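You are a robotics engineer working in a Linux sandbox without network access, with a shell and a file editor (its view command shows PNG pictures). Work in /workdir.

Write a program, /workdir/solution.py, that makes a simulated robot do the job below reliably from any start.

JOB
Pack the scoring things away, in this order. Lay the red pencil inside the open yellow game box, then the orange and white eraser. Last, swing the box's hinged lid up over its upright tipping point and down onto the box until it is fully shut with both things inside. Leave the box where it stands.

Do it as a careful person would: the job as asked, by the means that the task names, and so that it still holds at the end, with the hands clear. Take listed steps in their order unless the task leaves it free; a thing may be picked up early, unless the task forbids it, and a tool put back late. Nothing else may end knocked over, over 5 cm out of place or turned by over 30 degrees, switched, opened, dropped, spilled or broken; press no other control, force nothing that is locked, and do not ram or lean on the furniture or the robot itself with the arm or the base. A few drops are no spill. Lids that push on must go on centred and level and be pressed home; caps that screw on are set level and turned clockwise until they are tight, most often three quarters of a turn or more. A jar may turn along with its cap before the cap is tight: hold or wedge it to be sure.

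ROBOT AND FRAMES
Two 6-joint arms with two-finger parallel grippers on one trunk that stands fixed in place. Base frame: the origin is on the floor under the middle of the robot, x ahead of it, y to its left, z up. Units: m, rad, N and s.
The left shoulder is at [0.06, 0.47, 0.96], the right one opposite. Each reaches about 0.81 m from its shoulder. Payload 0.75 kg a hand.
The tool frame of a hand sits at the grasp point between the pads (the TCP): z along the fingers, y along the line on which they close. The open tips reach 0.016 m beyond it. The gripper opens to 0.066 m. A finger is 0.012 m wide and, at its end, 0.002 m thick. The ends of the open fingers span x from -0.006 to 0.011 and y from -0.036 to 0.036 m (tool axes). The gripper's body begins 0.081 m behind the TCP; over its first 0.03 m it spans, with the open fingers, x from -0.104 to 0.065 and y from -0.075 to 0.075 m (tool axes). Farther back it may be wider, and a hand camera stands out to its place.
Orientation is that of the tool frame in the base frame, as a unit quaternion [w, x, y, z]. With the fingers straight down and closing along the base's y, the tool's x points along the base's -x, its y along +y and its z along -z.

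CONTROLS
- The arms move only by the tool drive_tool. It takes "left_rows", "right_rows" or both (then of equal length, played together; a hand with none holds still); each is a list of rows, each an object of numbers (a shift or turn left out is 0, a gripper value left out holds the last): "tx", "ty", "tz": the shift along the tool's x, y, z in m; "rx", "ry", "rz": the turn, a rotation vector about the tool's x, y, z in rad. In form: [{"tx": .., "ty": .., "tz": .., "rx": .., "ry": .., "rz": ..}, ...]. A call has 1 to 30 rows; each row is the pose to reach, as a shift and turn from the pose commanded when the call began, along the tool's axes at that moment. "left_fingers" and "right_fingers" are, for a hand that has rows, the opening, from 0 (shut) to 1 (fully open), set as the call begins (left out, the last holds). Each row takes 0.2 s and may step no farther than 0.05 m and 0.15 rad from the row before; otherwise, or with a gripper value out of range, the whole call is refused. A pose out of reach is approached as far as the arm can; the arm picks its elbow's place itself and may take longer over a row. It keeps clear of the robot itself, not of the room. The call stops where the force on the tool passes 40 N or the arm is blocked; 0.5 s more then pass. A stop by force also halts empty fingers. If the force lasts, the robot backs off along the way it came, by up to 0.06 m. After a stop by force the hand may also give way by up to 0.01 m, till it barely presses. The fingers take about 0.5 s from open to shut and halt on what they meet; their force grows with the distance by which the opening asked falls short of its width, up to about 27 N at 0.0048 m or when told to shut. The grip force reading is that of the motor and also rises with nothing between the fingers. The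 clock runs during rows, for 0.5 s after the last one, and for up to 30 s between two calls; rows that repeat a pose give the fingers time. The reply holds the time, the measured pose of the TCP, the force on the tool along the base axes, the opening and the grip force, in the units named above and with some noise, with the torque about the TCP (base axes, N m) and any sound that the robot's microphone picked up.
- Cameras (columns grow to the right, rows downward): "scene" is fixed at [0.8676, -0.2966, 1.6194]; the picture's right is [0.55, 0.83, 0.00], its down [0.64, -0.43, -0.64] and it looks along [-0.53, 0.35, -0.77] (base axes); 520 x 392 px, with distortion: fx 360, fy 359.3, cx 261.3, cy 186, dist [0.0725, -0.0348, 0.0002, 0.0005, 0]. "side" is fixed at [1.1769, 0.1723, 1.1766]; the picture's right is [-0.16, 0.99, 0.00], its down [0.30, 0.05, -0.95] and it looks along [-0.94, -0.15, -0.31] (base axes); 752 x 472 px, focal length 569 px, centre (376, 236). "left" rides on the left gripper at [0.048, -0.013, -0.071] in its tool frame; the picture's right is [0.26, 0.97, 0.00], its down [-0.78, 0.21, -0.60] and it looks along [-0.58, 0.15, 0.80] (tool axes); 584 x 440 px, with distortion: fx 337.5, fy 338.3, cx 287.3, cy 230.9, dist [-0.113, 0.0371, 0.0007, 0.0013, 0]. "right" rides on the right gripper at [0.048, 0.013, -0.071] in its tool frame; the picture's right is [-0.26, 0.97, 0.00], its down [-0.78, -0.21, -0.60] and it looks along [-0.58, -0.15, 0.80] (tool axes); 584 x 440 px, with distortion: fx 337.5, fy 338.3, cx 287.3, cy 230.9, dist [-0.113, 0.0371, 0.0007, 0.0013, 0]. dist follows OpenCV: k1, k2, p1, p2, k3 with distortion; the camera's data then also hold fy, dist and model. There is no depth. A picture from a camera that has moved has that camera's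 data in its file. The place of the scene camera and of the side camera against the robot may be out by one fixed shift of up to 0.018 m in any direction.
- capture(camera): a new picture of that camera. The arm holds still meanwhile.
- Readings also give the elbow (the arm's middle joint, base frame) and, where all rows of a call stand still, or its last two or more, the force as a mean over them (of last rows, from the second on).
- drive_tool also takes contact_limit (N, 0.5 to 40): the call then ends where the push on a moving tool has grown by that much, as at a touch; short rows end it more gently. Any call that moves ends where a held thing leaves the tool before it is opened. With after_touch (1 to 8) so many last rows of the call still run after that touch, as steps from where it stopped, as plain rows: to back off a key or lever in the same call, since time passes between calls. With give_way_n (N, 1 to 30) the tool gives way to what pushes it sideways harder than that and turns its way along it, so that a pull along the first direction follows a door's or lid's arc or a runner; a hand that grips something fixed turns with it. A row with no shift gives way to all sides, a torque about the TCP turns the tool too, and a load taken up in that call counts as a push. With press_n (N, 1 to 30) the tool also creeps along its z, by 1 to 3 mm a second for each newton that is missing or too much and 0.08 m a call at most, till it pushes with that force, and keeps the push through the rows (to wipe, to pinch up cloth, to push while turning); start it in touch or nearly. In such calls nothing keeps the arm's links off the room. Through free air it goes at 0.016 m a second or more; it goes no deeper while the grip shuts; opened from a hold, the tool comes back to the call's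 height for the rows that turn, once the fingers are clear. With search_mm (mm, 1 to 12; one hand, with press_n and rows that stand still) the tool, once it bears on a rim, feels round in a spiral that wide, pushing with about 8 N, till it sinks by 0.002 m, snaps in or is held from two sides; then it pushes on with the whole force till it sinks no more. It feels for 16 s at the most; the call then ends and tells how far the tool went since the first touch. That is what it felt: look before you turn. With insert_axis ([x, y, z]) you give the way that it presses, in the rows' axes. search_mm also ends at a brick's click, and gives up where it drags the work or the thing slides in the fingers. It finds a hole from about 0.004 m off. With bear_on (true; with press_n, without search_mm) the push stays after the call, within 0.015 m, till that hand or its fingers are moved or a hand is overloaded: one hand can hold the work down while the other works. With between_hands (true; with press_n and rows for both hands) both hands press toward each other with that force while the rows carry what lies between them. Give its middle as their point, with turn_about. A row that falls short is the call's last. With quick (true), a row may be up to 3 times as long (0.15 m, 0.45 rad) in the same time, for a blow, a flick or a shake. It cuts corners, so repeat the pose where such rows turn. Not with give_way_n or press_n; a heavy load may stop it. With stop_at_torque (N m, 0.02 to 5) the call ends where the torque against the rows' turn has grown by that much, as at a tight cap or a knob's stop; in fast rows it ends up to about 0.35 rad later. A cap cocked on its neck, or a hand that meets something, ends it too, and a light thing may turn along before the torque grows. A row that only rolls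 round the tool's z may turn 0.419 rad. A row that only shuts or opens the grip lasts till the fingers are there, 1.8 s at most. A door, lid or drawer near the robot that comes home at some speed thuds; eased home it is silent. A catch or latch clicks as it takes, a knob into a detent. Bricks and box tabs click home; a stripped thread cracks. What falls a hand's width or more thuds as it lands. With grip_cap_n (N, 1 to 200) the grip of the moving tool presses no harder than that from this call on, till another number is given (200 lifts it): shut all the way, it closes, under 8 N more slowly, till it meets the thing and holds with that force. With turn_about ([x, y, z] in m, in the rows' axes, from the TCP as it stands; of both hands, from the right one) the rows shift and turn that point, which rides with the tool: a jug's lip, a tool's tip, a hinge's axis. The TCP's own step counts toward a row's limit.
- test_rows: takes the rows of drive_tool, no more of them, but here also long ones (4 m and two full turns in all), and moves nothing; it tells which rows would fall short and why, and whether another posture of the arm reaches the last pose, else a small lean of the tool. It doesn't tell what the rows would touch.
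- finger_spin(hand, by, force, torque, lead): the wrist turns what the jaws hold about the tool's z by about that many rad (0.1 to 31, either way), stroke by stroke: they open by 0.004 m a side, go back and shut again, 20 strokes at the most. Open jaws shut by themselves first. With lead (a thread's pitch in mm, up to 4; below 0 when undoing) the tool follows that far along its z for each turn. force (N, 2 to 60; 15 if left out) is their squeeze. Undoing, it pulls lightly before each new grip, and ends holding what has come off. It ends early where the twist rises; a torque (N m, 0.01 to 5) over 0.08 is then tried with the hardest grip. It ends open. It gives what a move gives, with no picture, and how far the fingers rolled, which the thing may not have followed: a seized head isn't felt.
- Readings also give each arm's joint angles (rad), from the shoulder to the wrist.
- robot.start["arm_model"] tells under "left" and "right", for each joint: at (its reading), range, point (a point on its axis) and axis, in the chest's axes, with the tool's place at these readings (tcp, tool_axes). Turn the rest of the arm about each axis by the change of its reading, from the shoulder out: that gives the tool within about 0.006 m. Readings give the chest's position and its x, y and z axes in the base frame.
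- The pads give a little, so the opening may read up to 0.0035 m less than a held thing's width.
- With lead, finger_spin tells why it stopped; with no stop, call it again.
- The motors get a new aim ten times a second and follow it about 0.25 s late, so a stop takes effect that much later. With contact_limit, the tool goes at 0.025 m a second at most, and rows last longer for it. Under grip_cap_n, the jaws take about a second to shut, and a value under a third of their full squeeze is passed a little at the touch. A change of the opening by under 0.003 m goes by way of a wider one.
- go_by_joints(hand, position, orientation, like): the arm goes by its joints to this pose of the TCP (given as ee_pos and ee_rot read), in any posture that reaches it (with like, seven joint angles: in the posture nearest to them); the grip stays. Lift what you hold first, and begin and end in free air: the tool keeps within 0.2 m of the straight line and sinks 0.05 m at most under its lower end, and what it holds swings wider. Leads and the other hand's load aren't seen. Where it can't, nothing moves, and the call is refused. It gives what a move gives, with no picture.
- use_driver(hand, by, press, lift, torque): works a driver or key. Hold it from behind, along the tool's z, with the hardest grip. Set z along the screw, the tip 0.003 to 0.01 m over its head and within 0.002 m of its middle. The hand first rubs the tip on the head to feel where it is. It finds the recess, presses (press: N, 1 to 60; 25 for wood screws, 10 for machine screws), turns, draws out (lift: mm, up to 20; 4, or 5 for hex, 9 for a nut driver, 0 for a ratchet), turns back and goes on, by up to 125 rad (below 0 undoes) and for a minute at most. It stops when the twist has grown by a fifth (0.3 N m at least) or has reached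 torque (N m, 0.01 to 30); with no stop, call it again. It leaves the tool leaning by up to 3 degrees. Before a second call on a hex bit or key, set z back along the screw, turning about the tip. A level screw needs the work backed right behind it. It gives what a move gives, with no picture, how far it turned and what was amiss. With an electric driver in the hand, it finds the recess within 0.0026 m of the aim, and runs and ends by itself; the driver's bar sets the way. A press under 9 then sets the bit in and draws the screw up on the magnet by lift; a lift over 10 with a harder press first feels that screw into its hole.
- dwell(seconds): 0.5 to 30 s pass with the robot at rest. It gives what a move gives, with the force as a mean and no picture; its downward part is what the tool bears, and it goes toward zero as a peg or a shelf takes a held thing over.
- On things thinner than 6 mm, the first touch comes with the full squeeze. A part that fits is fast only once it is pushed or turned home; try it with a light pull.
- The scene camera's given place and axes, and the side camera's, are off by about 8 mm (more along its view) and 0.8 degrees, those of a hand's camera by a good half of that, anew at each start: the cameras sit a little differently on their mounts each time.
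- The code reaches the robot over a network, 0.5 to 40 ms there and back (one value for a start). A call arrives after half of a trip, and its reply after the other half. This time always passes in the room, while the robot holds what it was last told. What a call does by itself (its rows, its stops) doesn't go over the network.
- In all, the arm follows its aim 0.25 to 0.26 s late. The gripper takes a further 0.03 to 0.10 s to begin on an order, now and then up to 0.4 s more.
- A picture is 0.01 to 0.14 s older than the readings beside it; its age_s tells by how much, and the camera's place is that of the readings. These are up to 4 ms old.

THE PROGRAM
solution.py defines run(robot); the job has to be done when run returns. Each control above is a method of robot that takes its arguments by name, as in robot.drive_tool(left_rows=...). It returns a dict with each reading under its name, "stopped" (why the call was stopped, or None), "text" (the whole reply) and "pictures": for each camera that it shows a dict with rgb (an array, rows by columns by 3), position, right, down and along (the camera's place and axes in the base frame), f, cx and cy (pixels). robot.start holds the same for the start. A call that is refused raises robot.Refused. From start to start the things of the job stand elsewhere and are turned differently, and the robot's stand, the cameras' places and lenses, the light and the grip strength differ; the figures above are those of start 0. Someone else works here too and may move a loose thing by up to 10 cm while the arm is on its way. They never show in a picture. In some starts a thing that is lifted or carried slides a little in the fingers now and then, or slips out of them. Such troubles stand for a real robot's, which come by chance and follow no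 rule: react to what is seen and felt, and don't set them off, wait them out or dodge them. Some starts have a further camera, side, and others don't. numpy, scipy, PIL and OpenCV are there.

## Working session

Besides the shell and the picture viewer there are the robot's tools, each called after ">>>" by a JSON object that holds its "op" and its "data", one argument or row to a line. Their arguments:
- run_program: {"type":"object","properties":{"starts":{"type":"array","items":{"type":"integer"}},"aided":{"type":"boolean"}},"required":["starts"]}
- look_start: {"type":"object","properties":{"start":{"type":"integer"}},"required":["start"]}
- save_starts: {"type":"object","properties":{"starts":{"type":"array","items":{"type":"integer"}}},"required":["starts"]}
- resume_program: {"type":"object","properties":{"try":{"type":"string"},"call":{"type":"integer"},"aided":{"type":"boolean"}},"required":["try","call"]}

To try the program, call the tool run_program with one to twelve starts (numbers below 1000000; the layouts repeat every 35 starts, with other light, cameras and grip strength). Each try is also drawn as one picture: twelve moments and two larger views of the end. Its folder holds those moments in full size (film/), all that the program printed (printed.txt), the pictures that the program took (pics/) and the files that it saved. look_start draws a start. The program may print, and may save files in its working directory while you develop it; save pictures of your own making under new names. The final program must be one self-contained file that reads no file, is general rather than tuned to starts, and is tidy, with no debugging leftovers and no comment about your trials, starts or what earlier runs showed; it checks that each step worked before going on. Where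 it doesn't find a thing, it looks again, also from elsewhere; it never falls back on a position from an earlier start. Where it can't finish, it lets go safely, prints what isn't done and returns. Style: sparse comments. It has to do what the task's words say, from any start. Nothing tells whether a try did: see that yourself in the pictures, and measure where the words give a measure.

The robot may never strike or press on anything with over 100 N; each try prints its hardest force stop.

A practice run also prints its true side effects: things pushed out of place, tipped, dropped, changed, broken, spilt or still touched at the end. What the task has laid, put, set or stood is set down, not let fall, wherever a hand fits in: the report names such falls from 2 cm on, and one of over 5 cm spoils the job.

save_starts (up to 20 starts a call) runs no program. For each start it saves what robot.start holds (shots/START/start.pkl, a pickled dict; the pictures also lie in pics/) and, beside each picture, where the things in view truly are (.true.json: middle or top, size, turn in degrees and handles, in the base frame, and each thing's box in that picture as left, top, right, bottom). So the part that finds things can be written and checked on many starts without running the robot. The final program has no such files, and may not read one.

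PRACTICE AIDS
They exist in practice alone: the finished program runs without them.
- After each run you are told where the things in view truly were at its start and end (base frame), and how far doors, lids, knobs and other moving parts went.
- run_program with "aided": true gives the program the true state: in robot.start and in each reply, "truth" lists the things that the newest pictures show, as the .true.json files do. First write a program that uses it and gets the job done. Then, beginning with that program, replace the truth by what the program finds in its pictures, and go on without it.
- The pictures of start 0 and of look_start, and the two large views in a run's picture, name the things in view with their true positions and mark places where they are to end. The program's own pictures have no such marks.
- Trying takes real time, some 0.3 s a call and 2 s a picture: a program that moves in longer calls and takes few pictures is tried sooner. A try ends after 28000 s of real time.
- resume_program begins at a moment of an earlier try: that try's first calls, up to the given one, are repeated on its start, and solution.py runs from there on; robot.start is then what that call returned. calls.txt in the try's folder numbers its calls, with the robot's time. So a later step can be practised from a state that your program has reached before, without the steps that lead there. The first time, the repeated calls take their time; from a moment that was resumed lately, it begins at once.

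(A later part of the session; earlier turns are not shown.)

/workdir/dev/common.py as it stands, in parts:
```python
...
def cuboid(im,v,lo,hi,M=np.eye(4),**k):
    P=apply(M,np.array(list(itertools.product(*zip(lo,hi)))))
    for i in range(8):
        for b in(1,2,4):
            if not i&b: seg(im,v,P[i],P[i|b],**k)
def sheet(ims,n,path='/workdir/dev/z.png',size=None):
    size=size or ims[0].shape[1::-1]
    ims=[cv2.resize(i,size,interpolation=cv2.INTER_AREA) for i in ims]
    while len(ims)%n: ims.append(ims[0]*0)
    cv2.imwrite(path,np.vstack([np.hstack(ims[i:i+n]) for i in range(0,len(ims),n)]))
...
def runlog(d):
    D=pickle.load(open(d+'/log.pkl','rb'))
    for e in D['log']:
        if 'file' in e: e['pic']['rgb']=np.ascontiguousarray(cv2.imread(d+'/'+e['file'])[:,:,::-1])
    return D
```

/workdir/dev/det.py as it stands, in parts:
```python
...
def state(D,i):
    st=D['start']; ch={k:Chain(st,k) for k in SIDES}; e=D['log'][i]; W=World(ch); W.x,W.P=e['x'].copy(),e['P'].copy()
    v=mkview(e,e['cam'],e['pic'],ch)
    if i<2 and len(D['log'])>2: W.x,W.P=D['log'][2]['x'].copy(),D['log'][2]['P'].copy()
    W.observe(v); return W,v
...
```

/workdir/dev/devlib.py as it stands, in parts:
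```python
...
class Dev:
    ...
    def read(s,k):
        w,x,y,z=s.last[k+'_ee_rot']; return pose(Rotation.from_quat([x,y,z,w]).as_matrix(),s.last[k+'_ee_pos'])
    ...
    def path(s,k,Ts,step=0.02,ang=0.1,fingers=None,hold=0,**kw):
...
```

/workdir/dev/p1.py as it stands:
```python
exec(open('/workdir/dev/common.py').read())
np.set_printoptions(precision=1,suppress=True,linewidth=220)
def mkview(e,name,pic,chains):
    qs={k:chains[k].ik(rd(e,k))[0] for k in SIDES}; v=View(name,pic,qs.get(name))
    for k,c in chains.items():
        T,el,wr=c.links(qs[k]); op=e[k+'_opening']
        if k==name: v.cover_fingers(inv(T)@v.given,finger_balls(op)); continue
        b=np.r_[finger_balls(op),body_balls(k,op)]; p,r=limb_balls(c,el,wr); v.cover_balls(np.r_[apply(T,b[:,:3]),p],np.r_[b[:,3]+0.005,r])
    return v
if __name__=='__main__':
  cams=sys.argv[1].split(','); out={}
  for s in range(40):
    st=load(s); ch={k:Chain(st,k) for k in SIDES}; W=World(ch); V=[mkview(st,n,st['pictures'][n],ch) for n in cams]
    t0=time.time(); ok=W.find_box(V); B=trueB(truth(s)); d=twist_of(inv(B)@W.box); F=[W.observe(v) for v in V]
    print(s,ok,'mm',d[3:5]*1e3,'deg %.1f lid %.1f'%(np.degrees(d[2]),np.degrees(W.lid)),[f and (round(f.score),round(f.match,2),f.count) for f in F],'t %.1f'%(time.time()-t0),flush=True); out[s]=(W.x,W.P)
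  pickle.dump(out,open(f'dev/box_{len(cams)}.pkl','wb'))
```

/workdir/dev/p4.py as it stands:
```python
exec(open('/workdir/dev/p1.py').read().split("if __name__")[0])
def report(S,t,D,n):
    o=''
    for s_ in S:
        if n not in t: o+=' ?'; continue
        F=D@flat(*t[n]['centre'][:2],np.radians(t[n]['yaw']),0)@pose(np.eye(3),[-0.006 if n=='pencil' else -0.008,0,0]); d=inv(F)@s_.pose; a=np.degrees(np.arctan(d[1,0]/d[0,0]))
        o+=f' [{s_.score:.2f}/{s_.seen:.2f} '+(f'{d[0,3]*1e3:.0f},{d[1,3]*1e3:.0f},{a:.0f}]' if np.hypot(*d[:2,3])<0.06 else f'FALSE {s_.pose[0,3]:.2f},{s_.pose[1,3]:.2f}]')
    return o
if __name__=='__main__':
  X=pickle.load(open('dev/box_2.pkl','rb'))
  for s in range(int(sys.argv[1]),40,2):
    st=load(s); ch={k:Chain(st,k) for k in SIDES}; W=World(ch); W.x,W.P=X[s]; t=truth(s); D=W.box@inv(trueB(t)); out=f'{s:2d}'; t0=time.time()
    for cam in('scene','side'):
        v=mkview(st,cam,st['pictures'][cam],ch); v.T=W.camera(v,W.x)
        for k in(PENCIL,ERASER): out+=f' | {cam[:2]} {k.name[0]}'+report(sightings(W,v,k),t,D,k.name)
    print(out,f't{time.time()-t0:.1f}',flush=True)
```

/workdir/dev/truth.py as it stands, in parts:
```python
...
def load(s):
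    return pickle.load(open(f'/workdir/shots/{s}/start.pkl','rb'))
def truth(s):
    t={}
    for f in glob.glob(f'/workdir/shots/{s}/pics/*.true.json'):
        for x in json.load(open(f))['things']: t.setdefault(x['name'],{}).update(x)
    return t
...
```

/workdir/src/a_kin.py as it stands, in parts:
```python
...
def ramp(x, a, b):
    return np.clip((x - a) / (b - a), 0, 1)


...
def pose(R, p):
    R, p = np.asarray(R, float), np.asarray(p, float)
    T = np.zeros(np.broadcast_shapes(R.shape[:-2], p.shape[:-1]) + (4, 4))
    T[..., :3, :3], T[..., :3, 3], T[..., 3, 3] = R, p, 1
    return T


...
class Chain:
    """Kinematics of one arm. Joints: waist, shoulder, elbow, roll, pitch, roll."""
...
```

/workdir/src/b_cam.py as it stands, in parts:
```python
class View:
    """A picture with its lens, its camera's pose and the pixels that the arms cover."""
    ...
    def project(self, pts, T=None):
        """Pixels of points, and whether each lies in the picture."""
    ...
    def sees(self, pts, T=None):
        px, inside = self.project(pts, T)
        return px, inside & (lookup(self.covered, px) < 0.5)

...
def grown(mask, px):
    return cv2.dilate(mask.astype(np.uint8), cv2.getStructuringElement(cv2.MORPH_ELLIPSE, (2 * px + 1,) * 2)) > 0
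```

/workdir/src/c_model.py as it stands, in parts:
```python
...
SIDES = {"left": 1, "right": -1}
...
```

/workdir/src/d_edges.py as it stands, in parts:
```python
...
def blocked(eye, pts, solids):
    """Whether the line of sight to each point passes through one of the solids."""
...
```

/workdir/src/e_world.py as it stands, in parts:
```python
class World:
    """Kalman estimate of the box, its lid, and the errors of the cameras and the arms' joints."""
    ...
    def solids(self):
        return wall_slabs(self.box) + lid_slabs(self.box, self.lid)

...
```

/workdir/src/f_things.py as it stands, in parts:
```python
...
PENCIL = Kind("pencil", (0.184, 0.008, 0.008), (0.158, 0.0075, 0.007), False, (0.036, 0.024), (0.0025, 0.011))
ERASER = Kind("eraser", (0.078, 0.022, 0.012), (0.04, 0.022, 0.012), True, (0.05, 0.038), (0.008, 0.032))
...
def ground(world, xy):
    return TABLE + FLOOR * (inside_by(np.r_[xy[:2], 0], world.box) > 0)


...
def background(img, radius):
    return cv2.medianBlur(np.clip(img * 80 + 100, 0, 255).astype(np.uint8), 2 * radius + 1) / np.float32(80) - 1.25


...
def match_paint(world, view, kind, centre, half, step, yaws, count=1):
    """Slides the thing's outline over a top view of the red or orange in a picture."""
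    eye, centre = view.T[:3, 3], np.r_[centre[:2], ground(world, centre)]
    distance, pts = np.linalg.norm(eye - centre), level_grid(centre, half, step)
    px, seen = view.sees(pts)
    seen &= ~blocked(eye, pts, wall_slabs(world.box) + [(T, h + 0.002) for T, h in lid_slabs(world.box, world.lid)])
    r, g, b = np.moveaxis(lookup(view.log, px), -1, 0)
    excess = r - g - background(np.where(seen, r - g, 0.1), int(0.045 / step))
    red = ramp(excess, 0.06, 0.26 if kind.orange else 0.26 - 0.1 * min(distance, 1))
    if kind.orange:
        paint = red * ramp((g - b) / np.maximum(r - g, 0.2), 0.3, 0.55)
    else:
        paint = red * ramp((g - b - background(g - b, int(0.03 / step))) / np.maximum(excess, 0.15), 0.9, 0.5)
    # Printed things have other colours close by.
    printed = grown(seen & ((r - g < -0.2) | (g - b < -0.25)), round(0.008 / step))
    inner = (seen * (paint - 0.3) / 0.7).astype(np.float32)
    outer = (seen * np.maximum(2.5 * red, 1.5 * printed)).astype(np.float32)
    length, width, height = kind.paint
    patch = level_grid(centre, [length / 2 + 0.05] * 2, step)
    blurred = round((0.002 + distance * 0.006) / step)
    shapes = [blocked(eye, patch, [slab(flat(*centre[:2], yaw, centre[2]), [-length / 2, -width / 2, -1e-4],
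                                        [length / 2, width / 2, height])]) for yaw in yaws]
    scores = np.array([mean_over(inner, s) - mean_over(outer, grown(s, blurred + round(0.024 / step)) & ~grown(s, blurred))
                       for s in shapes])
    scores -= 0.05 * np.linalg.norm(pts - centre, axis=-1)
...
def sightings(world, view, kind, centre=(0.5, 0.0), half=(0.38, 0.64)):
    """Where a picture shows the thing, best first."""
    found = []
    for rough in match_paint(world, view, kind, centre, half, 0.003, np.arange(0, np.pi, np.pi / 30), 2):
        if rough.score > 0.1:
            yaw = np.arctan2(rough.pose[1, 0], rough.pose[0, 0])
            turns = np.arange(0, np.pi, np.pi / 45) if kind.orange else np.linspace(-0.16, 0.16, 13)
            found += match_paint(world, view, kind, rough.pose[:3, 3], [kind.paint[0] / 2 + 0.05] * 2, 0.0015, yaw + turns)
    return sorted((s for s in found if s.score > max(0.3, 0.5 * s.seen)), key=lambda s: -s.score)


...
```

View /workdir/pics/m.png

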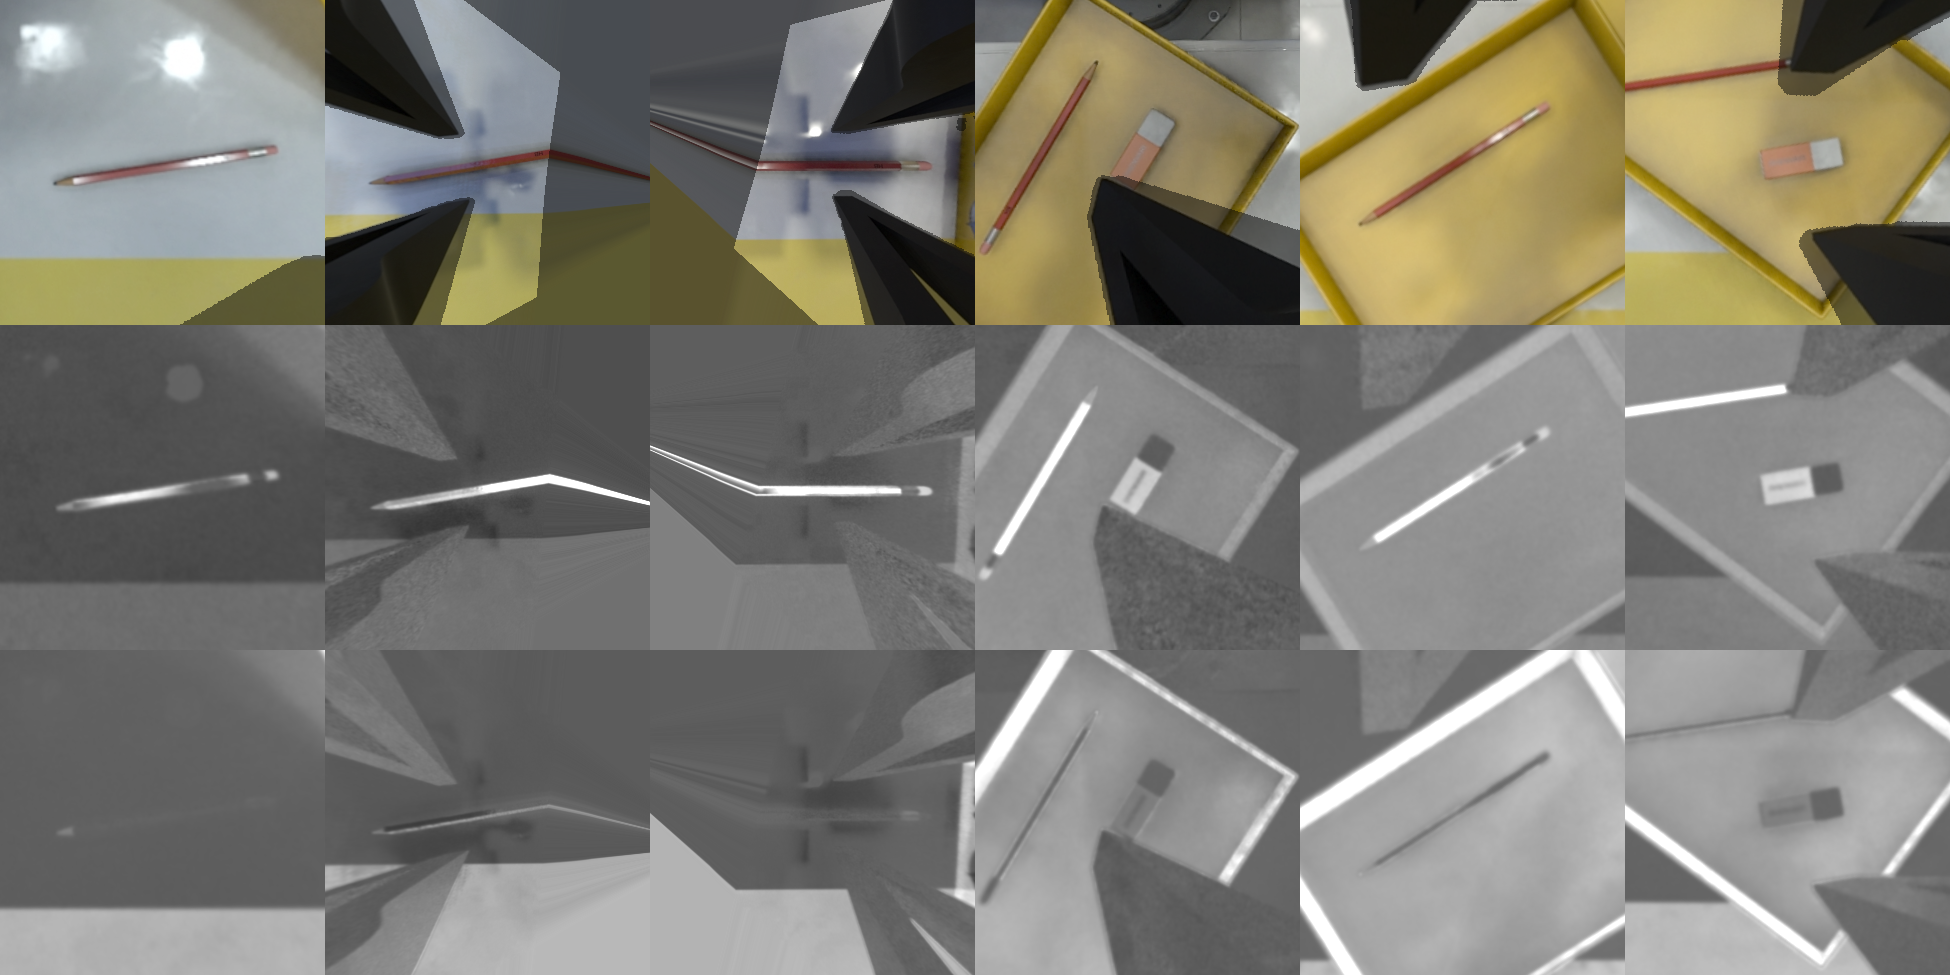

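```bash
cd /workdir && ls dev; cat dev/p5.py dev/p6.py | head -60; cat dev/truth.py; cat dev/q1.py
```

```text
box_1.pkl
box_2.pkl
boxmove.py
build.sh
cal0.pkl
cal12.pkl
cal14.pkl
cal16.pkl
cal23.pkl
cal26.pkl
common.py
det.py
devlib.py
e1.py
e2.py
e3.py
e4.py
f0.png
f14.png
f16.png
f4.png
fing.pkl
fit0.pkl
fit0.py
fit1.pkl
fit1.py
fit2.py
hand_ov.py
lay.png
lay.py
m0.png
m1.png
m2.png
mk.sh
mock.py
mont.py
mv.py
o1.txt
o2.txt
p1.py
p2.py
p3.py
p4.py
p5.py
p6.py
p7.py
p8.py
q1.py
q2.py
q3.py
q4.py
summ.py
t1.py
t2.py
t3.py
t4.py
t5.py
t6.py
t7.py
t8.py
t9.py
t_kin.py
truth.py
wrap.py
z.png
z0.png
z12.png
z14.png
z16.png
z23.png
z26.png
exec(open('/workdir/dev/p4.py').read().split("if __name__=='__main__':\n  X")[0])
for run in sys.argv[1:]:
    L=runlog('runs/'+run); s=int(run.split('start')[1]); st=L['start']; ch={k:Chain(st,k) for k in SIDES}; W=World(ch); t=truth(s); B=trueB(t)
    W.find_box([mkview(st,'scene',st['pictures']['scene'],ch)]); ims=[]; cnt={'left':0,'right':0}
    for i,e in enumerate(L['log']):
        if e['cam'] in cnt:
            cnt[e['cam']]+=1
            if cnt[e['cam']]>8: continue
        v=mkview(e,e['cam'],e['pic'],ch); t0=time.time(); f=W.observe(v); t1=time.time(); d=twist_of(inv(B)@W.box); D=W.box@inv(B)
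        out=f"{s} {i} {e['cam'][:2]} {e['tag']} box {d[3:5]*1e3} {np.degrees(d[2]):.1f} lid {np.degrees(W.lid):.1f} fit {f and (round(f.score),round(float(f.match),2),f.count)}"
        for k in(PENCIL,ERASER):
            p=apply(D,t[k.name]['centre']); vis=v.sees(p[None])[1][0] and not blocked(v.T[:3,3],p[None],W.solids())[0]
            out+=f" | {k.name[0]}{'*' if vis else ''}"+report(sightings(W,v,k,p[:2],(0.16,0.16)),t,D,k.name)
        print(out,f't {t1-t0:.1f} {time.time()-t1:.1f}',flush=True)
        im=bgr(v.rgb); im[v.covered>0,1]=120; ims.append(im)
    sheet(ims[:16],4,size=(486,366),path=f'dev/z{s}.png')
exec(open('/workdir/dev/p1.py').read().split("if __name__")[0])
from scipy.optimize import minimize
np.set_printoptions(precision=2,suppress=True,linewidth=220)
C=[]
for s in (0,12,14,16,23,26):
    L=runlog(f'runs/007_start{s}'); st=L['start']; ch={k:Chain(st,k) for k in SIDES}; W=World(ch); W.find_box([mkview(st,n,st['pictures'][n],ch) for n in('scene','side')])
    for e in L['log']:
        if e['tag']!='fingers': W.observe(mkview(e,e['cam'],e['pic'],ch),2)
    for k in SIDES:
        E=[e for e in L['log'] if e['cam']==k and e[k+'_opening']>0.06]; v=mkview(E[0],k,E[0]['pic'],ch)
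        v.mean=np.mean([blur(np.log(e['pic']['rgb'].astype(np.float32)+20),0.7).max(-1) for e in E],0); v.rgb=np.mean([e['pic']['rgb'] for e in E],0).astype(np.uint8)
        v.M0=inv(rd(E[0],k))@v.given; v.M=nudged(v.M0,W.x[W.SLOTS[k][6:]]); C.append(v); print(s,k,W.x[W.SLOTS[k]]*1e3,flush=True)
pickle.dump([dict(v.__dict__) for v in C],open('dev/fing.pkl','wb'))
ims=[]
for v in C:
    im=bgr(v.rgb)
    for s in(1,-1):
        g=0.033
        seg(im,v,[PAD_X-0.004,s*(g+0.0024),TIP_Z],[PAD_X-0.004-0.0115,s*(g+0.0024+0.0125),TIP_Z-0.034],T=v.M)
        seg(im,v,[PAD_X+0.004,s*g,TIP_Z],[PAD_X+0.004+0.0115,s*(g+0.0035),TIP_Z-0.034],T=v.M,col=(0,0,255))
    ims.append(im[100:400])
sheet(ims,3)
import pickle,json,numpy as np,glob
def load(s):
    return pickle.load(open(f'/workdir/shots/{s}/start.pkl','rb'))
def truth(s):
    t={}
    for f in glob.glob(f'/workdir/shots/{s}/pics/*.true.json'):
        for x in json.load(open(f))['things']: t.setdefault(x['name'],{}).update(x)
    return t
def boxpose(t):
    b=t['game box'];l=t['game box lid']
    c=np.array(b.get('top',b.get('centre')))[:2]
    h=np.array(l['handles'][0])[:2]
    u=(c-h)/np.linalg.norm(c-h)
    return c,np.arctan2(u[1],u[0])
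exec(open('/workdir/dev/p1.py').read().split("if __name__")[0])
np.set_printoptions(precision=2,suppress=True,linewidth=220)
PARK={k:np.array([0.3*s,-0.34,1.585,0,1.6,0]) for k,s in SIDES.items()}
GL={0:(.67,.3),2:(.69,.31),4:(.58,.3),6:(.73,.14),7:(.62,.27),8:(.73,.14),9:(.67,.29),11:(.57,.31),15:(.68,.39),16:(.67,.19),18:(.63,.35),20:(.63,.36),22:(.64,.45),23:(.62,.35),30:(.59,.3),31:(.63,.37),32:(.63,.25),33:(.63,.26),34:(.67,.3)}
def setup(s):
    st=load(s); t=truth(s); ch={k:Chain(st,k) for k in SIDES}; W=World(ch); B=trueB(t); W.x[:3]=B[0,3],B[1,3],np.arctan2(B[1,0],B[0,0])
    W.glasses=[np.array(GL[s])] if s in GL else []
    th={k:flat(*t[k.name]['centre'][:2],np.radians(t[k.name]['yaw']),TABLE) for k in(PENCIL,ERASER)}
    return st,W,th,{k:Planner(W,k) for k in SIDES}
if __name__=='__main__':
  for s in range(int(sys.argv[1]),35,2):
    st,W,th,P=setup(s); o=[]; t0=time.time()
    for a,b in((WIDE_OPEN,0),(WIDE_OPEN,PROPPED),(PROPPED,0)):
        r={k:P[k].swing(a,b) for k in SIDES}; o.append(' '.join('%s%.2f'%(k[0],x.cost) if x.cost<np.inf else '  -  ' for k,x in r.items()))
    t1=time.time()
    for kind in(PENCIL,ERASER):
        for lid in(WIDE_OPEN,PROPPED):
            r={k:P[k].transfer(kind,th[kind],PARK[k],lid) for k in SIDES}; o.append(' '.join('%s%.2f'%(k[0],x.cost) if x.cost<np.inf else '  -  ' for k,x in r.items()))
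    print(s,' | '.join(o),'t %.1f %.1f'%(t1-t0,time.time()-t1),flush=True)
```

```bash
cd /workdir && mkdir -p cache && cat > dev/mkset.py <<'E'
# caches posed views with labels
import re,os
exec(open('/workdir/dev/det.py').read().split("if __name__=='__main__':\n    ims")[0])
for run in sys.argv[1:]:
    if os.path.exists(f'cache/{run}.pkl'): continue
    D=runlog('runs/'+run); ev=[]; s=int(run.split('start')[1])%35; t=truth(s)
    for l in open(f'runs/{run}/printed.txt'):
        m=re.match(r'#(\d+) t\d+ locate \[(\w+)\] -> \((\S+) (\S+)',l)
        if m: ev.append((int(m[1]),m[2],np.array([float(m[3]),float(m[4])])))
        m=re.match(r'#(\d+) t\d+ pick \[\w+, (\w+)',l)
        if m: ev.append((int(m[1]),m[2],None))
    out=[]
    for i,e in enumerate(D['log'][:45]):
        if i<2: continue
        W,v=state(D,i); lab={}
        for k in('pencil','eraser'):
            E=[x for x in ev if x[1]==k]; after=[x for x in E if x[0]>=e['n']]; before=[x for x in E if x[0]<e['n']]
            lab[k]=after[0][2] if after and after[0][2] is not None else before[-1][2] if before else np.array(t[k]['centre'][:2])
        out.append(dict(run=run,i=i,cam=e['cam'],tag=e['tag'],x=W.x,T=v.T,covered=np.packbits(v.covered>0.5),pic={k:x for k,x in e['pic'].items() if k!='rgb'},joints=v.joints,lab=lab))
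    pickle.dump(out,open(f'cache/{run}.pkl','wb'))
E
cat > dev/evalset.py <<'E'
exec(open('/workdir/dev/p1.py').read().split("if __name__")[0])
ST=load(0); CH={k:Chain(ST,k) for k in SIDES}; W=World(CH)
def getview(e):
    pic=dict(e['pic']); pic['rgb']=np.ascontiguousarray(cv2.imread(f"runs/{e['run']}/c{e['i']:03d}.png")[:,:,::-1]); v=View(e['cam'],pic,e['joints']); v.T=e['T']
    v.covered=np.unpackbits(e['covered'])[:v.h*v.w].reshape(v.h,v.w).astype(np.float32); W.x=e['x']; return v
if __name__=='__main__':
  part=int(sys.argv[1]); pat=sys.argv[2] if len(sys.argv)>2 else '*'
  for e in [e for f in sorted(glob.glob(f'cache/{pat}.pkl')) for e in pickle.load(open(f,'rb'))][part::2]:
    v=getview(e)
    for k in(PENCIL,ERASER):
        p=e['lab'][k.name]
        if p is None or W.lid<1.3: continue
        P=np.r_[p,ground(W,p)+0.006]; vis=v.sees(P[None])[1][0] and not blocked(v.T[:3,3],P[None],W.solids())[0]
        F=sightings(W,v,k); good=[s for s in F if np.linalg.norm(s.pose[:2,3]-p)<0.045]; bad=[s for s in F if np.linalg.norm(s.pose[:2,3]-p)>0.09]
        print(e['run'],e['i'],e['cam'],k.name,'d%.2f'%np.linalg.norm(P-v.T[:3,3]),'vis' if vis else 'hid','T %.2f %.2f'%((good[0].score,good[0].seen) if good else (0,0)),'F %.2f %.2f'%((bad[0].score,bad[0].seen) if bad else (0,0)),bad[0].pose[:2,3].round(2).tolist() if bad else '',flush=True)
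E
cat > dev/ev.sh <<'E'
cd /workdir; export OMP_NUM_THREADS=1; python3 dev/evalset.py 0 "$1" > /tmp/e0.txt & python3 dev/evalset.py 1 "$1" > /tmp/e1.txt; wait; cat /tmp/e0.txt /tmp/e1.txt | sort -k1,1 -k2,2n > /tmp/ev.txt
echo weak; awk '$6=="vis" && $8<0.6' /tmp/ev.txt; echo false; awk '$11>0.3' /tmp/ev.txt; awk '$6=="vis"{n++; s+=$8} END{print n, s/n}' /tmp/ev.txt
E
export OMP_NUM_THREADS=1; (python3 dev/mkset.py 010_start12 011_start0 011_start29 & python3 dev/mkset.py 011_start7 011_start33; wait); time bash dev/ev.sh '*'
```

```text
weak
010_start12 2 scene pencil d0.94 vis T 0.56 0.60 F 0.00 0.00 
010_start12 3 side pencil d1.16 vis T 0.33 0.45 F 0.31 0.37 [0.62, -0.44]
010_start12 4 right eraser d0.72 vis T 0.50 0.62 F 0.00 0.00 
010_start12 5 right pencil d0.13 vis T 0.58 0.68 F 0.00 0.00 
010_start12 11 left eraser d0.35 vis T 0.44 0.84 F 0.00 0.00 
010_start12 12 scene eraser d1.01 vis T 0.57 1.00 F 0.00 0.00 
010_start12 16 right eraser d0.51 vis T 0.51 1.00 F 0.00 0.00 
010_start12 16 right pencil d0.45 vis T 0.57 1.00 F 0.00 0.00 
011_start0 5 right pencil d0.13 vis T 0.48 0.84 F 0.00 0.00 
011_start0 6 right pencil d0.34 vis T 0.57 0.75 F 0.00 0.00 
011_start0 14 left pencil d0.42 vis T 0.56 0.74 F 0.00 0.00 
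011_start0 16 left pencil d0.46 vis T 0.51 0.64 F 0.00 0.00 
011_start0 17 left pencil d0.45 vis T 0.44 0.56 F 0.00 0.00 
011_start0 18 left pencil d0.45 vis T 0.50 0.65 F 0.00 0.00 
011_start0 19 left pencil d0.41 vis T 0.43 0.51 F 0.00 0.00 
011_start29 4 right pencil d0.35 vis T 0.00 0.00 F 0.00 0.00 
011_start29 8 right pencil d0.12 vis T 0.51 0.70 F 0.00 0.00 
011_start33 2 scene eraser d0.85 vis T 0.59 0.67 F 0.00 0.00 
011_start33 3 side pencil d1.54 vis T 0.59 0.97 F 0.00 0.00 
011_start33 5 right pencil d0.13 vis T 0.00 0.00 F 0.00 0.00 
011_start33 7 right pencil d0.34 vis T 0.58 1.00 F 0.00 0.00 
011_start33 13 left pencil d1.00 vis T 0.00 0.00 F 0.00 0.00 
011_start33 14 right pencil d0.45 vis T 0.40 0.54 F 0.00 0.00 
011_start33 16 left pencil d0.95 vis T 0.00 0.00 F 0.00 0.00 
011_start33 18 left pencil d0.91 vis T 0.00 0.00 F 0.54 1.00 [0.27, -0.39]
011_start33 19 left eraser d0.33 vis T 0.52 0.67 F 0.00 0.00 
011_start33 22 right pencil d0.35 vis T 0.00 0.00 F 0.00 0.00 
011_start33 26 right pencil d0.13 vis T 0.00 0.00 F 0.00 0.00 
011_start33 30 right pencil d0.36 vis T 0.00 0.00 F 0.00 0.00 
011_start33 35 left eraser d0.49 vis T 0.55 0.62 F 0.00 0.00 
011_start33 37 right pencil d0.35 vis T 0.32 0.56 F 0.00 0.00 
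011_start33 41 scene eraser d0.85 vis T 0.52 0.63 F 0.00 0.00 
011_start33 42 side pencil d1.54 vis T 0.59 0.99 F 0.00 0.00 
011_start33 44 scene eraser d0.85 vis T 0.52 0.63 F 0.00 0.00 
011_start7 5 right pencil d0.13 vis T 0.00 0.00 F 0.00 0.00 
011_start7 6 right pencil d0.36 vis T 0.43 0.59 F 0.00 0.00 
011_start7 10 right pencil d0.13 vis T 0.00 0.00 F 0.00 0.00 
011_start7 11 left pencil d0.37 vis T 0.53 1.00 F 0.00 0.00 
011_start7 18 side pencil d0.92 vis T 0.59 0.71 F 0.00 0.00 
011_start7 19 left pencil d0.46 vis T 0.30 0.44 F 0.00 0.00 
011_start7 23 left pencil d0.41 vis T 0.30 0.41 F 0.00 0.00 
011_start7 27 left pencil d0.41 vis T 0.56 1.00 F 0.00 0.00 
011_start7 28 left pencil d0.35 vis T 0.42 0.60 F 0.00 0.00 
false
010_start12 3 side pencil d1.16 vis T 0.33 0.45 F 0.31 0.37 [0.62, -0.44]
010_start12 8 side pencil d0.96 vis T 0.72 1.00 F 0.31 0.37 [0.62, -0.43]
010_start12 13 side pencil d0.96 vis T 0.72 1.00 F 0.31 0.36 [0.62, -0.42]
011_start29 6 right pencil d0.46 vis T 0.69 1.00 F 0.45 0.58 [0.3, 0.28]
011_start33 18 left pencil d0.91 vis T 0.00 0.00 F 0.54 1.00 [0.27, -0.39]
011_start7 14 left pencil d0.58 hid T 0.00 0.00 F 0.87 1.00 [0.26, -0.24]
173 0.682254
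real	1m26.911s
user	2m45.660s
sys	0m1.868s
```

```bash
cd /workdir && cat > dev/show.py <<'E'
exec(open('/workdir/dev/evalset.py').read().split("if __name__=='__main__':\n  part")[0])
ims=[]
for a in sys.argv[1:]:
    run,i=a.split('/'); e=[e for e in pickle.load(open(f'cache/{run}.pkl','rb')) if e['i']==int(i)][0]; v=getview(e); im=bgr(v.rgb); im[v.covered>0,1]=110
    for k,col in((PENCIL,(0,255,0)),(ERASER,(255,0,0))):
        for s in sightings(W,v,k): cuboid(im,v,-np.array(k.paint)*[.5,.5,0],np.array(k.paint)*[.5,.5,1],s.pose,col=col); cv2.putText(im,'%.2f'%s.score,tuple(v.project(s.pose[None,:3,3])[0][0].astype(int)+10),0,0.5,col)
    cv2.putText(im,a,(5,15),0,0.5,(255,255,255)); ims.append(im)
sheet(ims,3,'pics/m.png',(584,440))
E
OMP_NUM_THREADS=1 python3 dev/show.py 011_start7/5 011_start7/14 011_start7/11 011_start33/18 011_start33/22 011_start33/30 011_start29/6 011_start7/6 011_start0/6
```

```text
(no output)
```

View /workdir/pics/m.png

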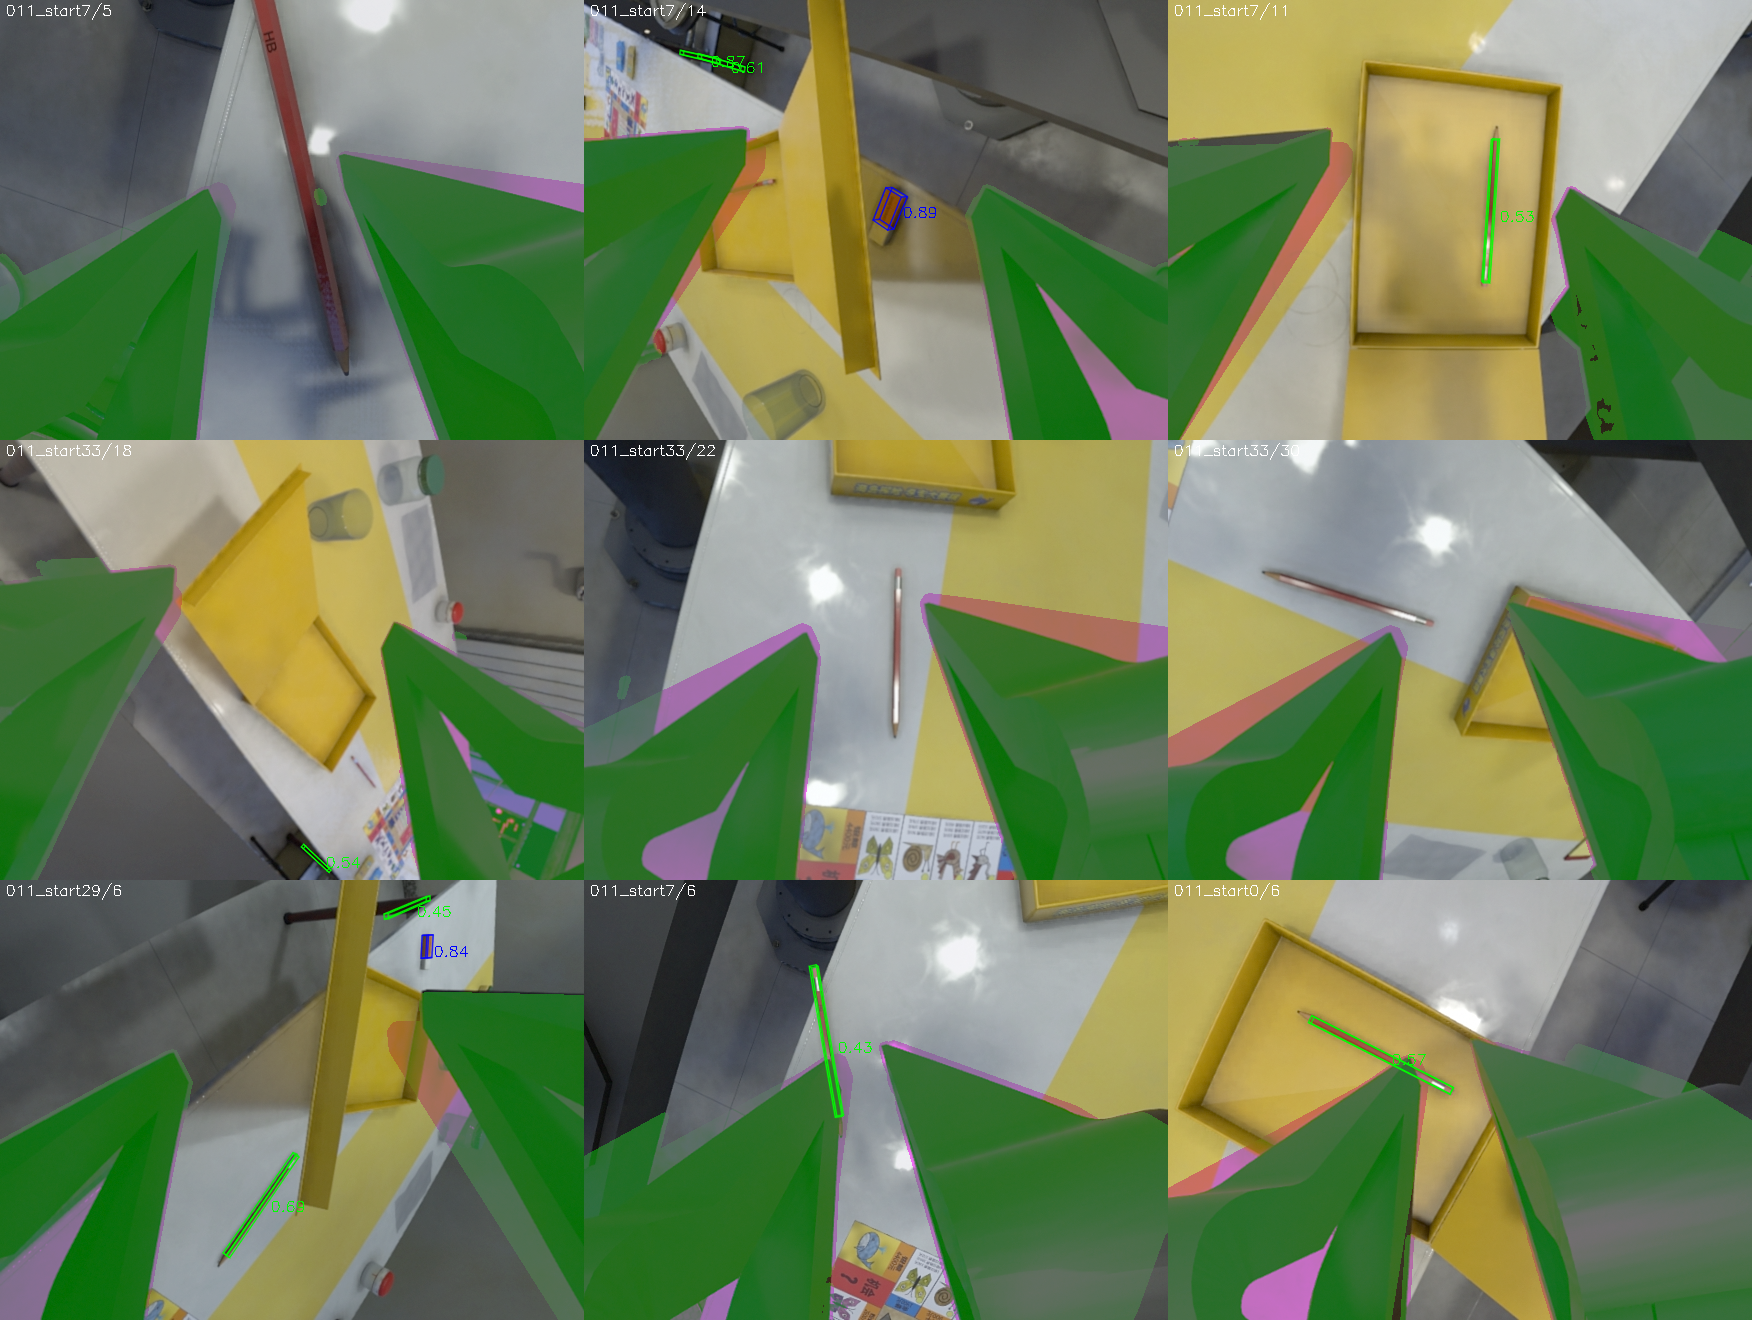

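```bash
cd /workdir && python3 - <<'E'
import re
def sub(f,a,b):
    s=open(f).read(); assert s.count(a)==1,(f,a,s.count(a)); open(f,'w').write(s.replace(a,b))
f='src/f_things.py'
sub(f,'''    red = ramp(excess, 0.06, 0.26 if kind.orange else 0.26 - 0.1 * min(distance, 1))
    if kind.orange:
        paint = red * ramp((g - b) / np.maximum(r - g, 0.2), 0.3, 0.55)
    else:
        paint = red * ramp((g - b - background(g - b, int(0.03 / step))) / np.maximum(excess, 0.15), 0.9, 0.5)
    # Printed things have other colours close by.
    printed = grown(seen & ((r - g < -0.2) | (g - b < -0.25)), round(0.008 / step))
    inner = (seen * (paint - 0.3) / 0.7).astype(np.float32)
''','''    full = 0.26 if kind.orange else 0.26 - 0.1 * min(distance, 1)
    red = ramp(excess, 0.06, full)
    if kind.orange:
        paint = red * ramp((g - b) / np.maximum(r - g, 0.2), 0.2, 0.45)
    else:
        # Glare on the lacquer thins its red.
        glare = ramp(g - 4 - background(g - 4, int(0.03 / step)), -0.5, 0)
        paint = ramp(excess * (1 + glare), 0.06, full)
        paint *= ramp((g - b - background(g - b, int(0.03 / step))) / np.maximum(excess, 0.15), 0.9, 0.5)
        paint = np.maximum(paint, 0.3 * ramp(np.exp(b) - 20, 190, 230))
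    # Printed things have other colours close by; so has the hand's own shadow.
    printed = grown(seen & ((r - g < -0.2) | (g - b < -0.25)), round(0.008 / step)) * (distance > 0.2)
    inner = (seen * (paint - 0.3) / 0.7).astype(np.float32)
''')
sub(f,"s.score > max(0.3, 0.5 * s.seen))","s.score > 0.2)")
E
time bash dev/ev.sh '*'
```

```text
weak
010_start12 3 side pencil d1.16 vis T 0.38 0.59 F 0.45 0.72 [0.63, -0.04]
010_start12 4 right eraser d0.72 vis T 0.51 0.65 F 0.00 0.00 
010_start12 11 left eraser d0.35 vis T 0.44 0.84 F 0.00 0.00 
010_start12 12 scene eraser d1.01 vis T 0.57 1.00 F 0.00 0.00 
010_start12 16 right eraser d0.51 vis T 0.51 1.00 F 0.00 0.00 
011_start0 16 left pencil d0.46 vis T 0.56 0.65 F 0.00 0.00 
011_start0 17 left pencil d0.45 vis T 0.49 0.55 F 0.00 0.00 
011_start0 18 left pencil d0.45 vis T 0.55 0.62 F 0.00 0.00 
011_start0 19 left pencil d0.41 vis T 0.48 0.56 F 0.00 0.00 
011_start29 8 right pencil d0.12 vis T 0.57 0.71 F 0.00 0.00 
011_start33 2 scene eraser d0.85 vis T 0.59 0.67 F 0.00 0.00 
011_start33 5 right pencil d0.13 vis T 0.00 0.00 F 0.00 0.00 
011_start33 14 right pencil d0.45 vis T 0.45 0.54 F 0.00 0.00 
011_start33 16 left pencil d0.95 vis T 0.00 0.00 F 0.34 0.43 [0.42, -0.1]
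011_start33 19 left eraser d0.33 vis T 0.52 0.67 F 0.00 0.00 
011_start33 26 right pencil d0.13 vis T 0.00 0.00 F 0.00 0.00 
011_start33 35 left eraser d0.49 vis T 0.55 0.62 F 0.00 0.00 
011_start33 37 right pencil d0.35 vis T 0.41 0.56 F 0.00 0.00 
011_start33 41 scene eraser d0.85 vis T 0.52 0.63 F 0.00 0.00 
011_start33 44 scene eraser d0.85 vis T 0.52 0.63 F 0.00 0.00 
011_start7 5 right pencil d0.13 vis T 0.00 0.00 F 0.00 0.00 
011_start7 6 right pencil d0.36 vis T 0.47 0.59 F 0.21 0.55 [0.52, -0.08]
011_start7 10 right pencil d0.13 vis T 0.00 0.00 F 0.00 0.00 
011_start7 19 left pencil d0.46 vis T 0.34 0.44 F 0.00 0.00 
011_start7 23 left pencil d0.41 vis T 0.35 0.56 F 0.26 0.56 [0.5, 0.11]
011_start7 28 left pencil d0.35 vis T 0.45 0.60 F 0.00 0.00 
false
010_start12 2 scene pencil d0.94 vis T 0.60 0.74 F 0.43 0.61 [0.7, -0.12]
010_start12 3 side pencil d1.16 vis T 0.38 0.59 F 0.45 0.72 [0.63, -0.04]
010_start12 7 scene pencil d1.00 vis T 0.86 1.00 F 0.42 0.65 [0.7, -0.12]
010_start12 8 side eraser d0.75 vis T 0.84 1.00 F 0.38 1.00 [0.48, -0.33]
010_start12 8 side pencil d0.96 vis T 0.83 1.00 F 0.47 0.71 [0.62, -0.02]
010_start12 12 scene pencil d1.00 vis T 0.87 1.00 F 0.42 0.69 [0.7, -0.11]
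010_start12 13 side eraser d0.89 vis T 0.73 1.00 F 0.39 1.00 [0.48, -0.32]
010_start12 13 side pencil d0.96 vis T 0.82 1.00 F 0.40 0.73 [0.62, -0.02]
010_start12 16 right pencil d0.45 vis T 0.68 1.00 F 0.73 0.93 [0.6, -0.05]
011_start0 9 left pencil d0.49 hid T 0.00 0.00 F 0.39 1.00 [0.6, -0.1]
011_start0 12 left eraser d0.34 vis T 0.86 1.00 F 0.32 0.53 [0.53, -0.47]
011_start29 3 side pencil d1.06 vis T 0.88 1.00 F 0.38 1.00 [0.66, -0.56]
011_start29 6 right pencil d0.46 vis T 0.79 1.00 F 0.46 0.62 [0.3, 0.29]
011_start29 11 side pencil d0.80 vis T 0.75 1.00 F 0.39 1.00 [0.65, -0.57]
011_start33 13 left pencil d1.00 vis T 0.62 0.97 F 0.42 1.00 [0.48, -0.55]
011_start33 15 left pencil d0.89 hid T 0.00 0.00 F 0.34 0.59 [0.48, -0.15]
011_start33 16 left pencil d0.95 vis T 0.00 0.00 F 0.34 0.43 [0.42, -0.1]
011_start33 18 left pencil d0.91 vis T 0.75 1.00 F 0.55 1.00 [0.27, -0.39]
011_start33 19 left pencil d0.71 hid T 0.00 0.00 F 0.55 0.76 [0.65, -0.12]
011_start33 21 side pencil d1.54 vis T 0.72 0.98 F 0.32 0.58 [0.49, -0.15]
011_start33 24 side pencil d1.54 vis T 0.73 0.99 F 0.32 0.57 [0.51, -0.14]
011_start33 29 side pencil d1.54 vis T 0.72 1.00 F 0.32 0.56 [0.49, -0.15]
011_start33 35 left pencil d0.77 hid T 0.00 0.00 F 0.77 1.00 [0.5, -0.14]
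011_start33 40 left pencil d0.63 hid T 0.00 0.00 F 0.34 0.47 [0.54, 0.02]
011_start33 41 scene pencil d1.01 vis T 0.89 1.00 F 0.33 0.52 [0.45, 0.13]
011_start33 44 scene pencil d1.01 vis T 0.89 1.00 F 0.32 0.54 [0.45, 0.13]
011_start7 9 right eraser d0.77 hid T 0.00 0.00 F 0.31 0.93 [0.48, -0.52]
011_start7 14 left pencil d0.58 hid T 0.00 0.00 F 0.87 1.00 [0.26, -0.25]
011_start7 16 left pencil d0.45 vis T 0.74 1.00 F 0.43 0.57 [0.6, -0.15]
011_start7 21 left pencil d0.43 hid T 0.00 0.00 F 0.47 0.82 [0.5, 0.1]
011_start7 27 left pencil d0.41 vis T 0.67 1.00 F 0.44 0.68 [0.25, -0.14]
173 0.741272
real	1m28.428s
user	2m50.281s
sys	0m2.065s
```

```bash
cd /workdir && cat > dev/ed.py <<'E'
def sub(f,a,b):
    f='/workdir/src/'+f; s=open(f).read(); assert s.count(a)==1,(f,a,s.count(a)); open(f,'w').write(s.replace(a,b))
def block(f,start,end,new):
    f='/workdir/src/'+f; s=open(f).read(); assert s.count(start)==1,(start,s.count(start)); i=s.index(start); j=s.index(end,i+1) if end else len(s); open(f,'w').write(s[:i]+new+s[j:])
E
python3 - <<'E'
exec(open('dev/ed.py').read())
sub('f_things.py',"int(0.03 / step)), -0.5, 0)\n","int(0.03 / step)), -0.5, 0) * ramp(g - b, 0.3, 0.15)\n")
sub('f_things.py',"0.2), 0.2, 0.45)","0.2), 0.3, 0.55)")
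E
bash dev/ev.sh '*'
```

```text
weak
010_start12 3 side pencil d1.16 vis T 0.38 0.59 F 0.36 0.40 [0.62, -0.44]
010_start12 4 right eraser d0.72 vis T 0.50 0.62 F 0.00 0.00 
010_start12 11 left eraser d0.35 vis T 0.44 0.84 F 0.00 0.00 
010_start12 12 scene eraser d1.01 vis T 0.57 1.00 F 0.00 0.00 
010_start12 16 right eraser d0.51 vis T 0.51 1.00 F 0.00 0.00 
010_start12 16 right pencil d0.45 vis T 0.58 1.00 F 0.00 0.00 
011_start0 6 right pencil d0.34 vis T 0.58 0.75 F 0.00 0.00 
011_start0 14 left pencil d0.42 vis T 0.56 0.74 F 0.00 0.00 
011_start0 16 left pencil d0.46 vis T 0.51 0.64 F 0.00 0.00 
011_start0 17 left pencil d0.45 vis T 0.44 0.56 F 0.00 0.00 
011_start0 18 left pencil d0.45 vis T 0.50 0.65 F 0.00 0.00 
011_start0 19 left pencil d0.41 vis T 0.43 0.51 F 0.00 0.00 
011_start29 8 right pencil d0.12 vis T 0.57 0.71 F 0.00 0.00 
011_start33 2 scene eraser d0.85 vis T 0.59 0.67 F 0.00 0.00 
011_start33 5 right pencil d0.13 vis T 0.00 0.00 F 0.00 0.00 
011_start33 14 right pencil d0.45 vis T 0.45 0.54 F 0.00 0.00 
011_start33 16 left pencil d0.95 vis T 0.30 0.88 F 0.00 0.00 
011_start33 19 left eraser d0.33 vis T 0.52 0.67 F 0.00 0.00 
011_start33 26 right pencil d0.13 vis T 0.00 0.00 F 0.00 0.00 
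011_start33 35 left eraser d0.49 vis T 0.55 0.62 F 0.00 0.00 
011_start33 37 right pencil d0.35 vis T 0.41 0.56 F 0.00 0.00 
011_start33 41 scene eraser d0.85 vis T 0.52 0.63 F 0.00 0.00 
011_start33 44 scene eraser d0.85 vis T 0.52 0.63 F 0.00 0.00 
011_start7 5 right pencil d0.13 vis T 0.00 0.00 F 0.00 0.00 
011_start7 6 right pencil d0.36 vis T 0.47 0.59 F 0.00 0.00 
011_start7 10 right pencil d0.13 vis T 0.00 0.00 F 0.00 0.00 
011_start7 11 left pencil d0.37 vis T 0.56 1.00 F 0.00 0.00 
011_start7 18 side pencil d0.92 vis T 0.59 0.71 F 0.00 0.00 
011_start7 19 left pencil d0.46 vis T 0.30 0.44 F 0.00 0.00 
011_start7 23 left pencil d0.41 vis T 0.31 0.41 F 0.00 0.00 
011_start7 28 left pencil d0.35 vis T 0.43 0.60 F 0.00 0.00 
false
010_start12 3 side pencil d1.16 vis T 0.38 0.59 F 0.36 0.40 [0.62, -0.44]
010_start12 8 side pencil d0.96 vis T 0.72 1.00 F 0.36 0.41 [0.62, -0.43]
010_start12 13 side pencil d0.96 vis T 0.72 1.00 F 0.36 0.41 [0.62, -0.43]
011_start0 3 side pencil d0.91 vis T 0.80 1.00 F 0.59 1.00 [0.08, 0.63]
011_start0 8 side pencil d0.89 vis T 0.64 1.00 F 0.79 1.00 [0.08, 0.64]
011_start29 3 side pencil d1.06 vis T 0.88 1.00 F 0.38 1.00 [0.66, -0.56]
011_start29 6 right pencil d0.46 vis T 0.79 1.00 F 0.46 0.62 [0.3, 0.29]
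011_start29 11 side pencil d0.80 vis T 0.65 1.00 F 0.39 1.00 [0.65, -0.57]
011_start33 13 left pencil d1.00 vis T 0.60 0.97 F 0.42 1.00 [0.48, -0.55]
011_start33 15 left pencil d0.89 hid T 0.00 0.00 F 0.42 0.98 [0.67, -0.63]
011_start33 18 left pencil d0.91 vis T 0.75 1.00 F 0.55 1.00 [0.27, -0.39]
011_start33 35 left pencil d0.77 hid T 0.00 0.00 F 0.41 1.00 [0.48, -0.15]
011_start7 9 right eraser d0.77 hid T 0.00 0.00 F 0.31 0.93 [0.48, -0.52]
011_start7 14 left pencil d0.58 hid T 0.00 0.00 F 0.87 1.00 [0.26, -0.25]
173 0.723699
```

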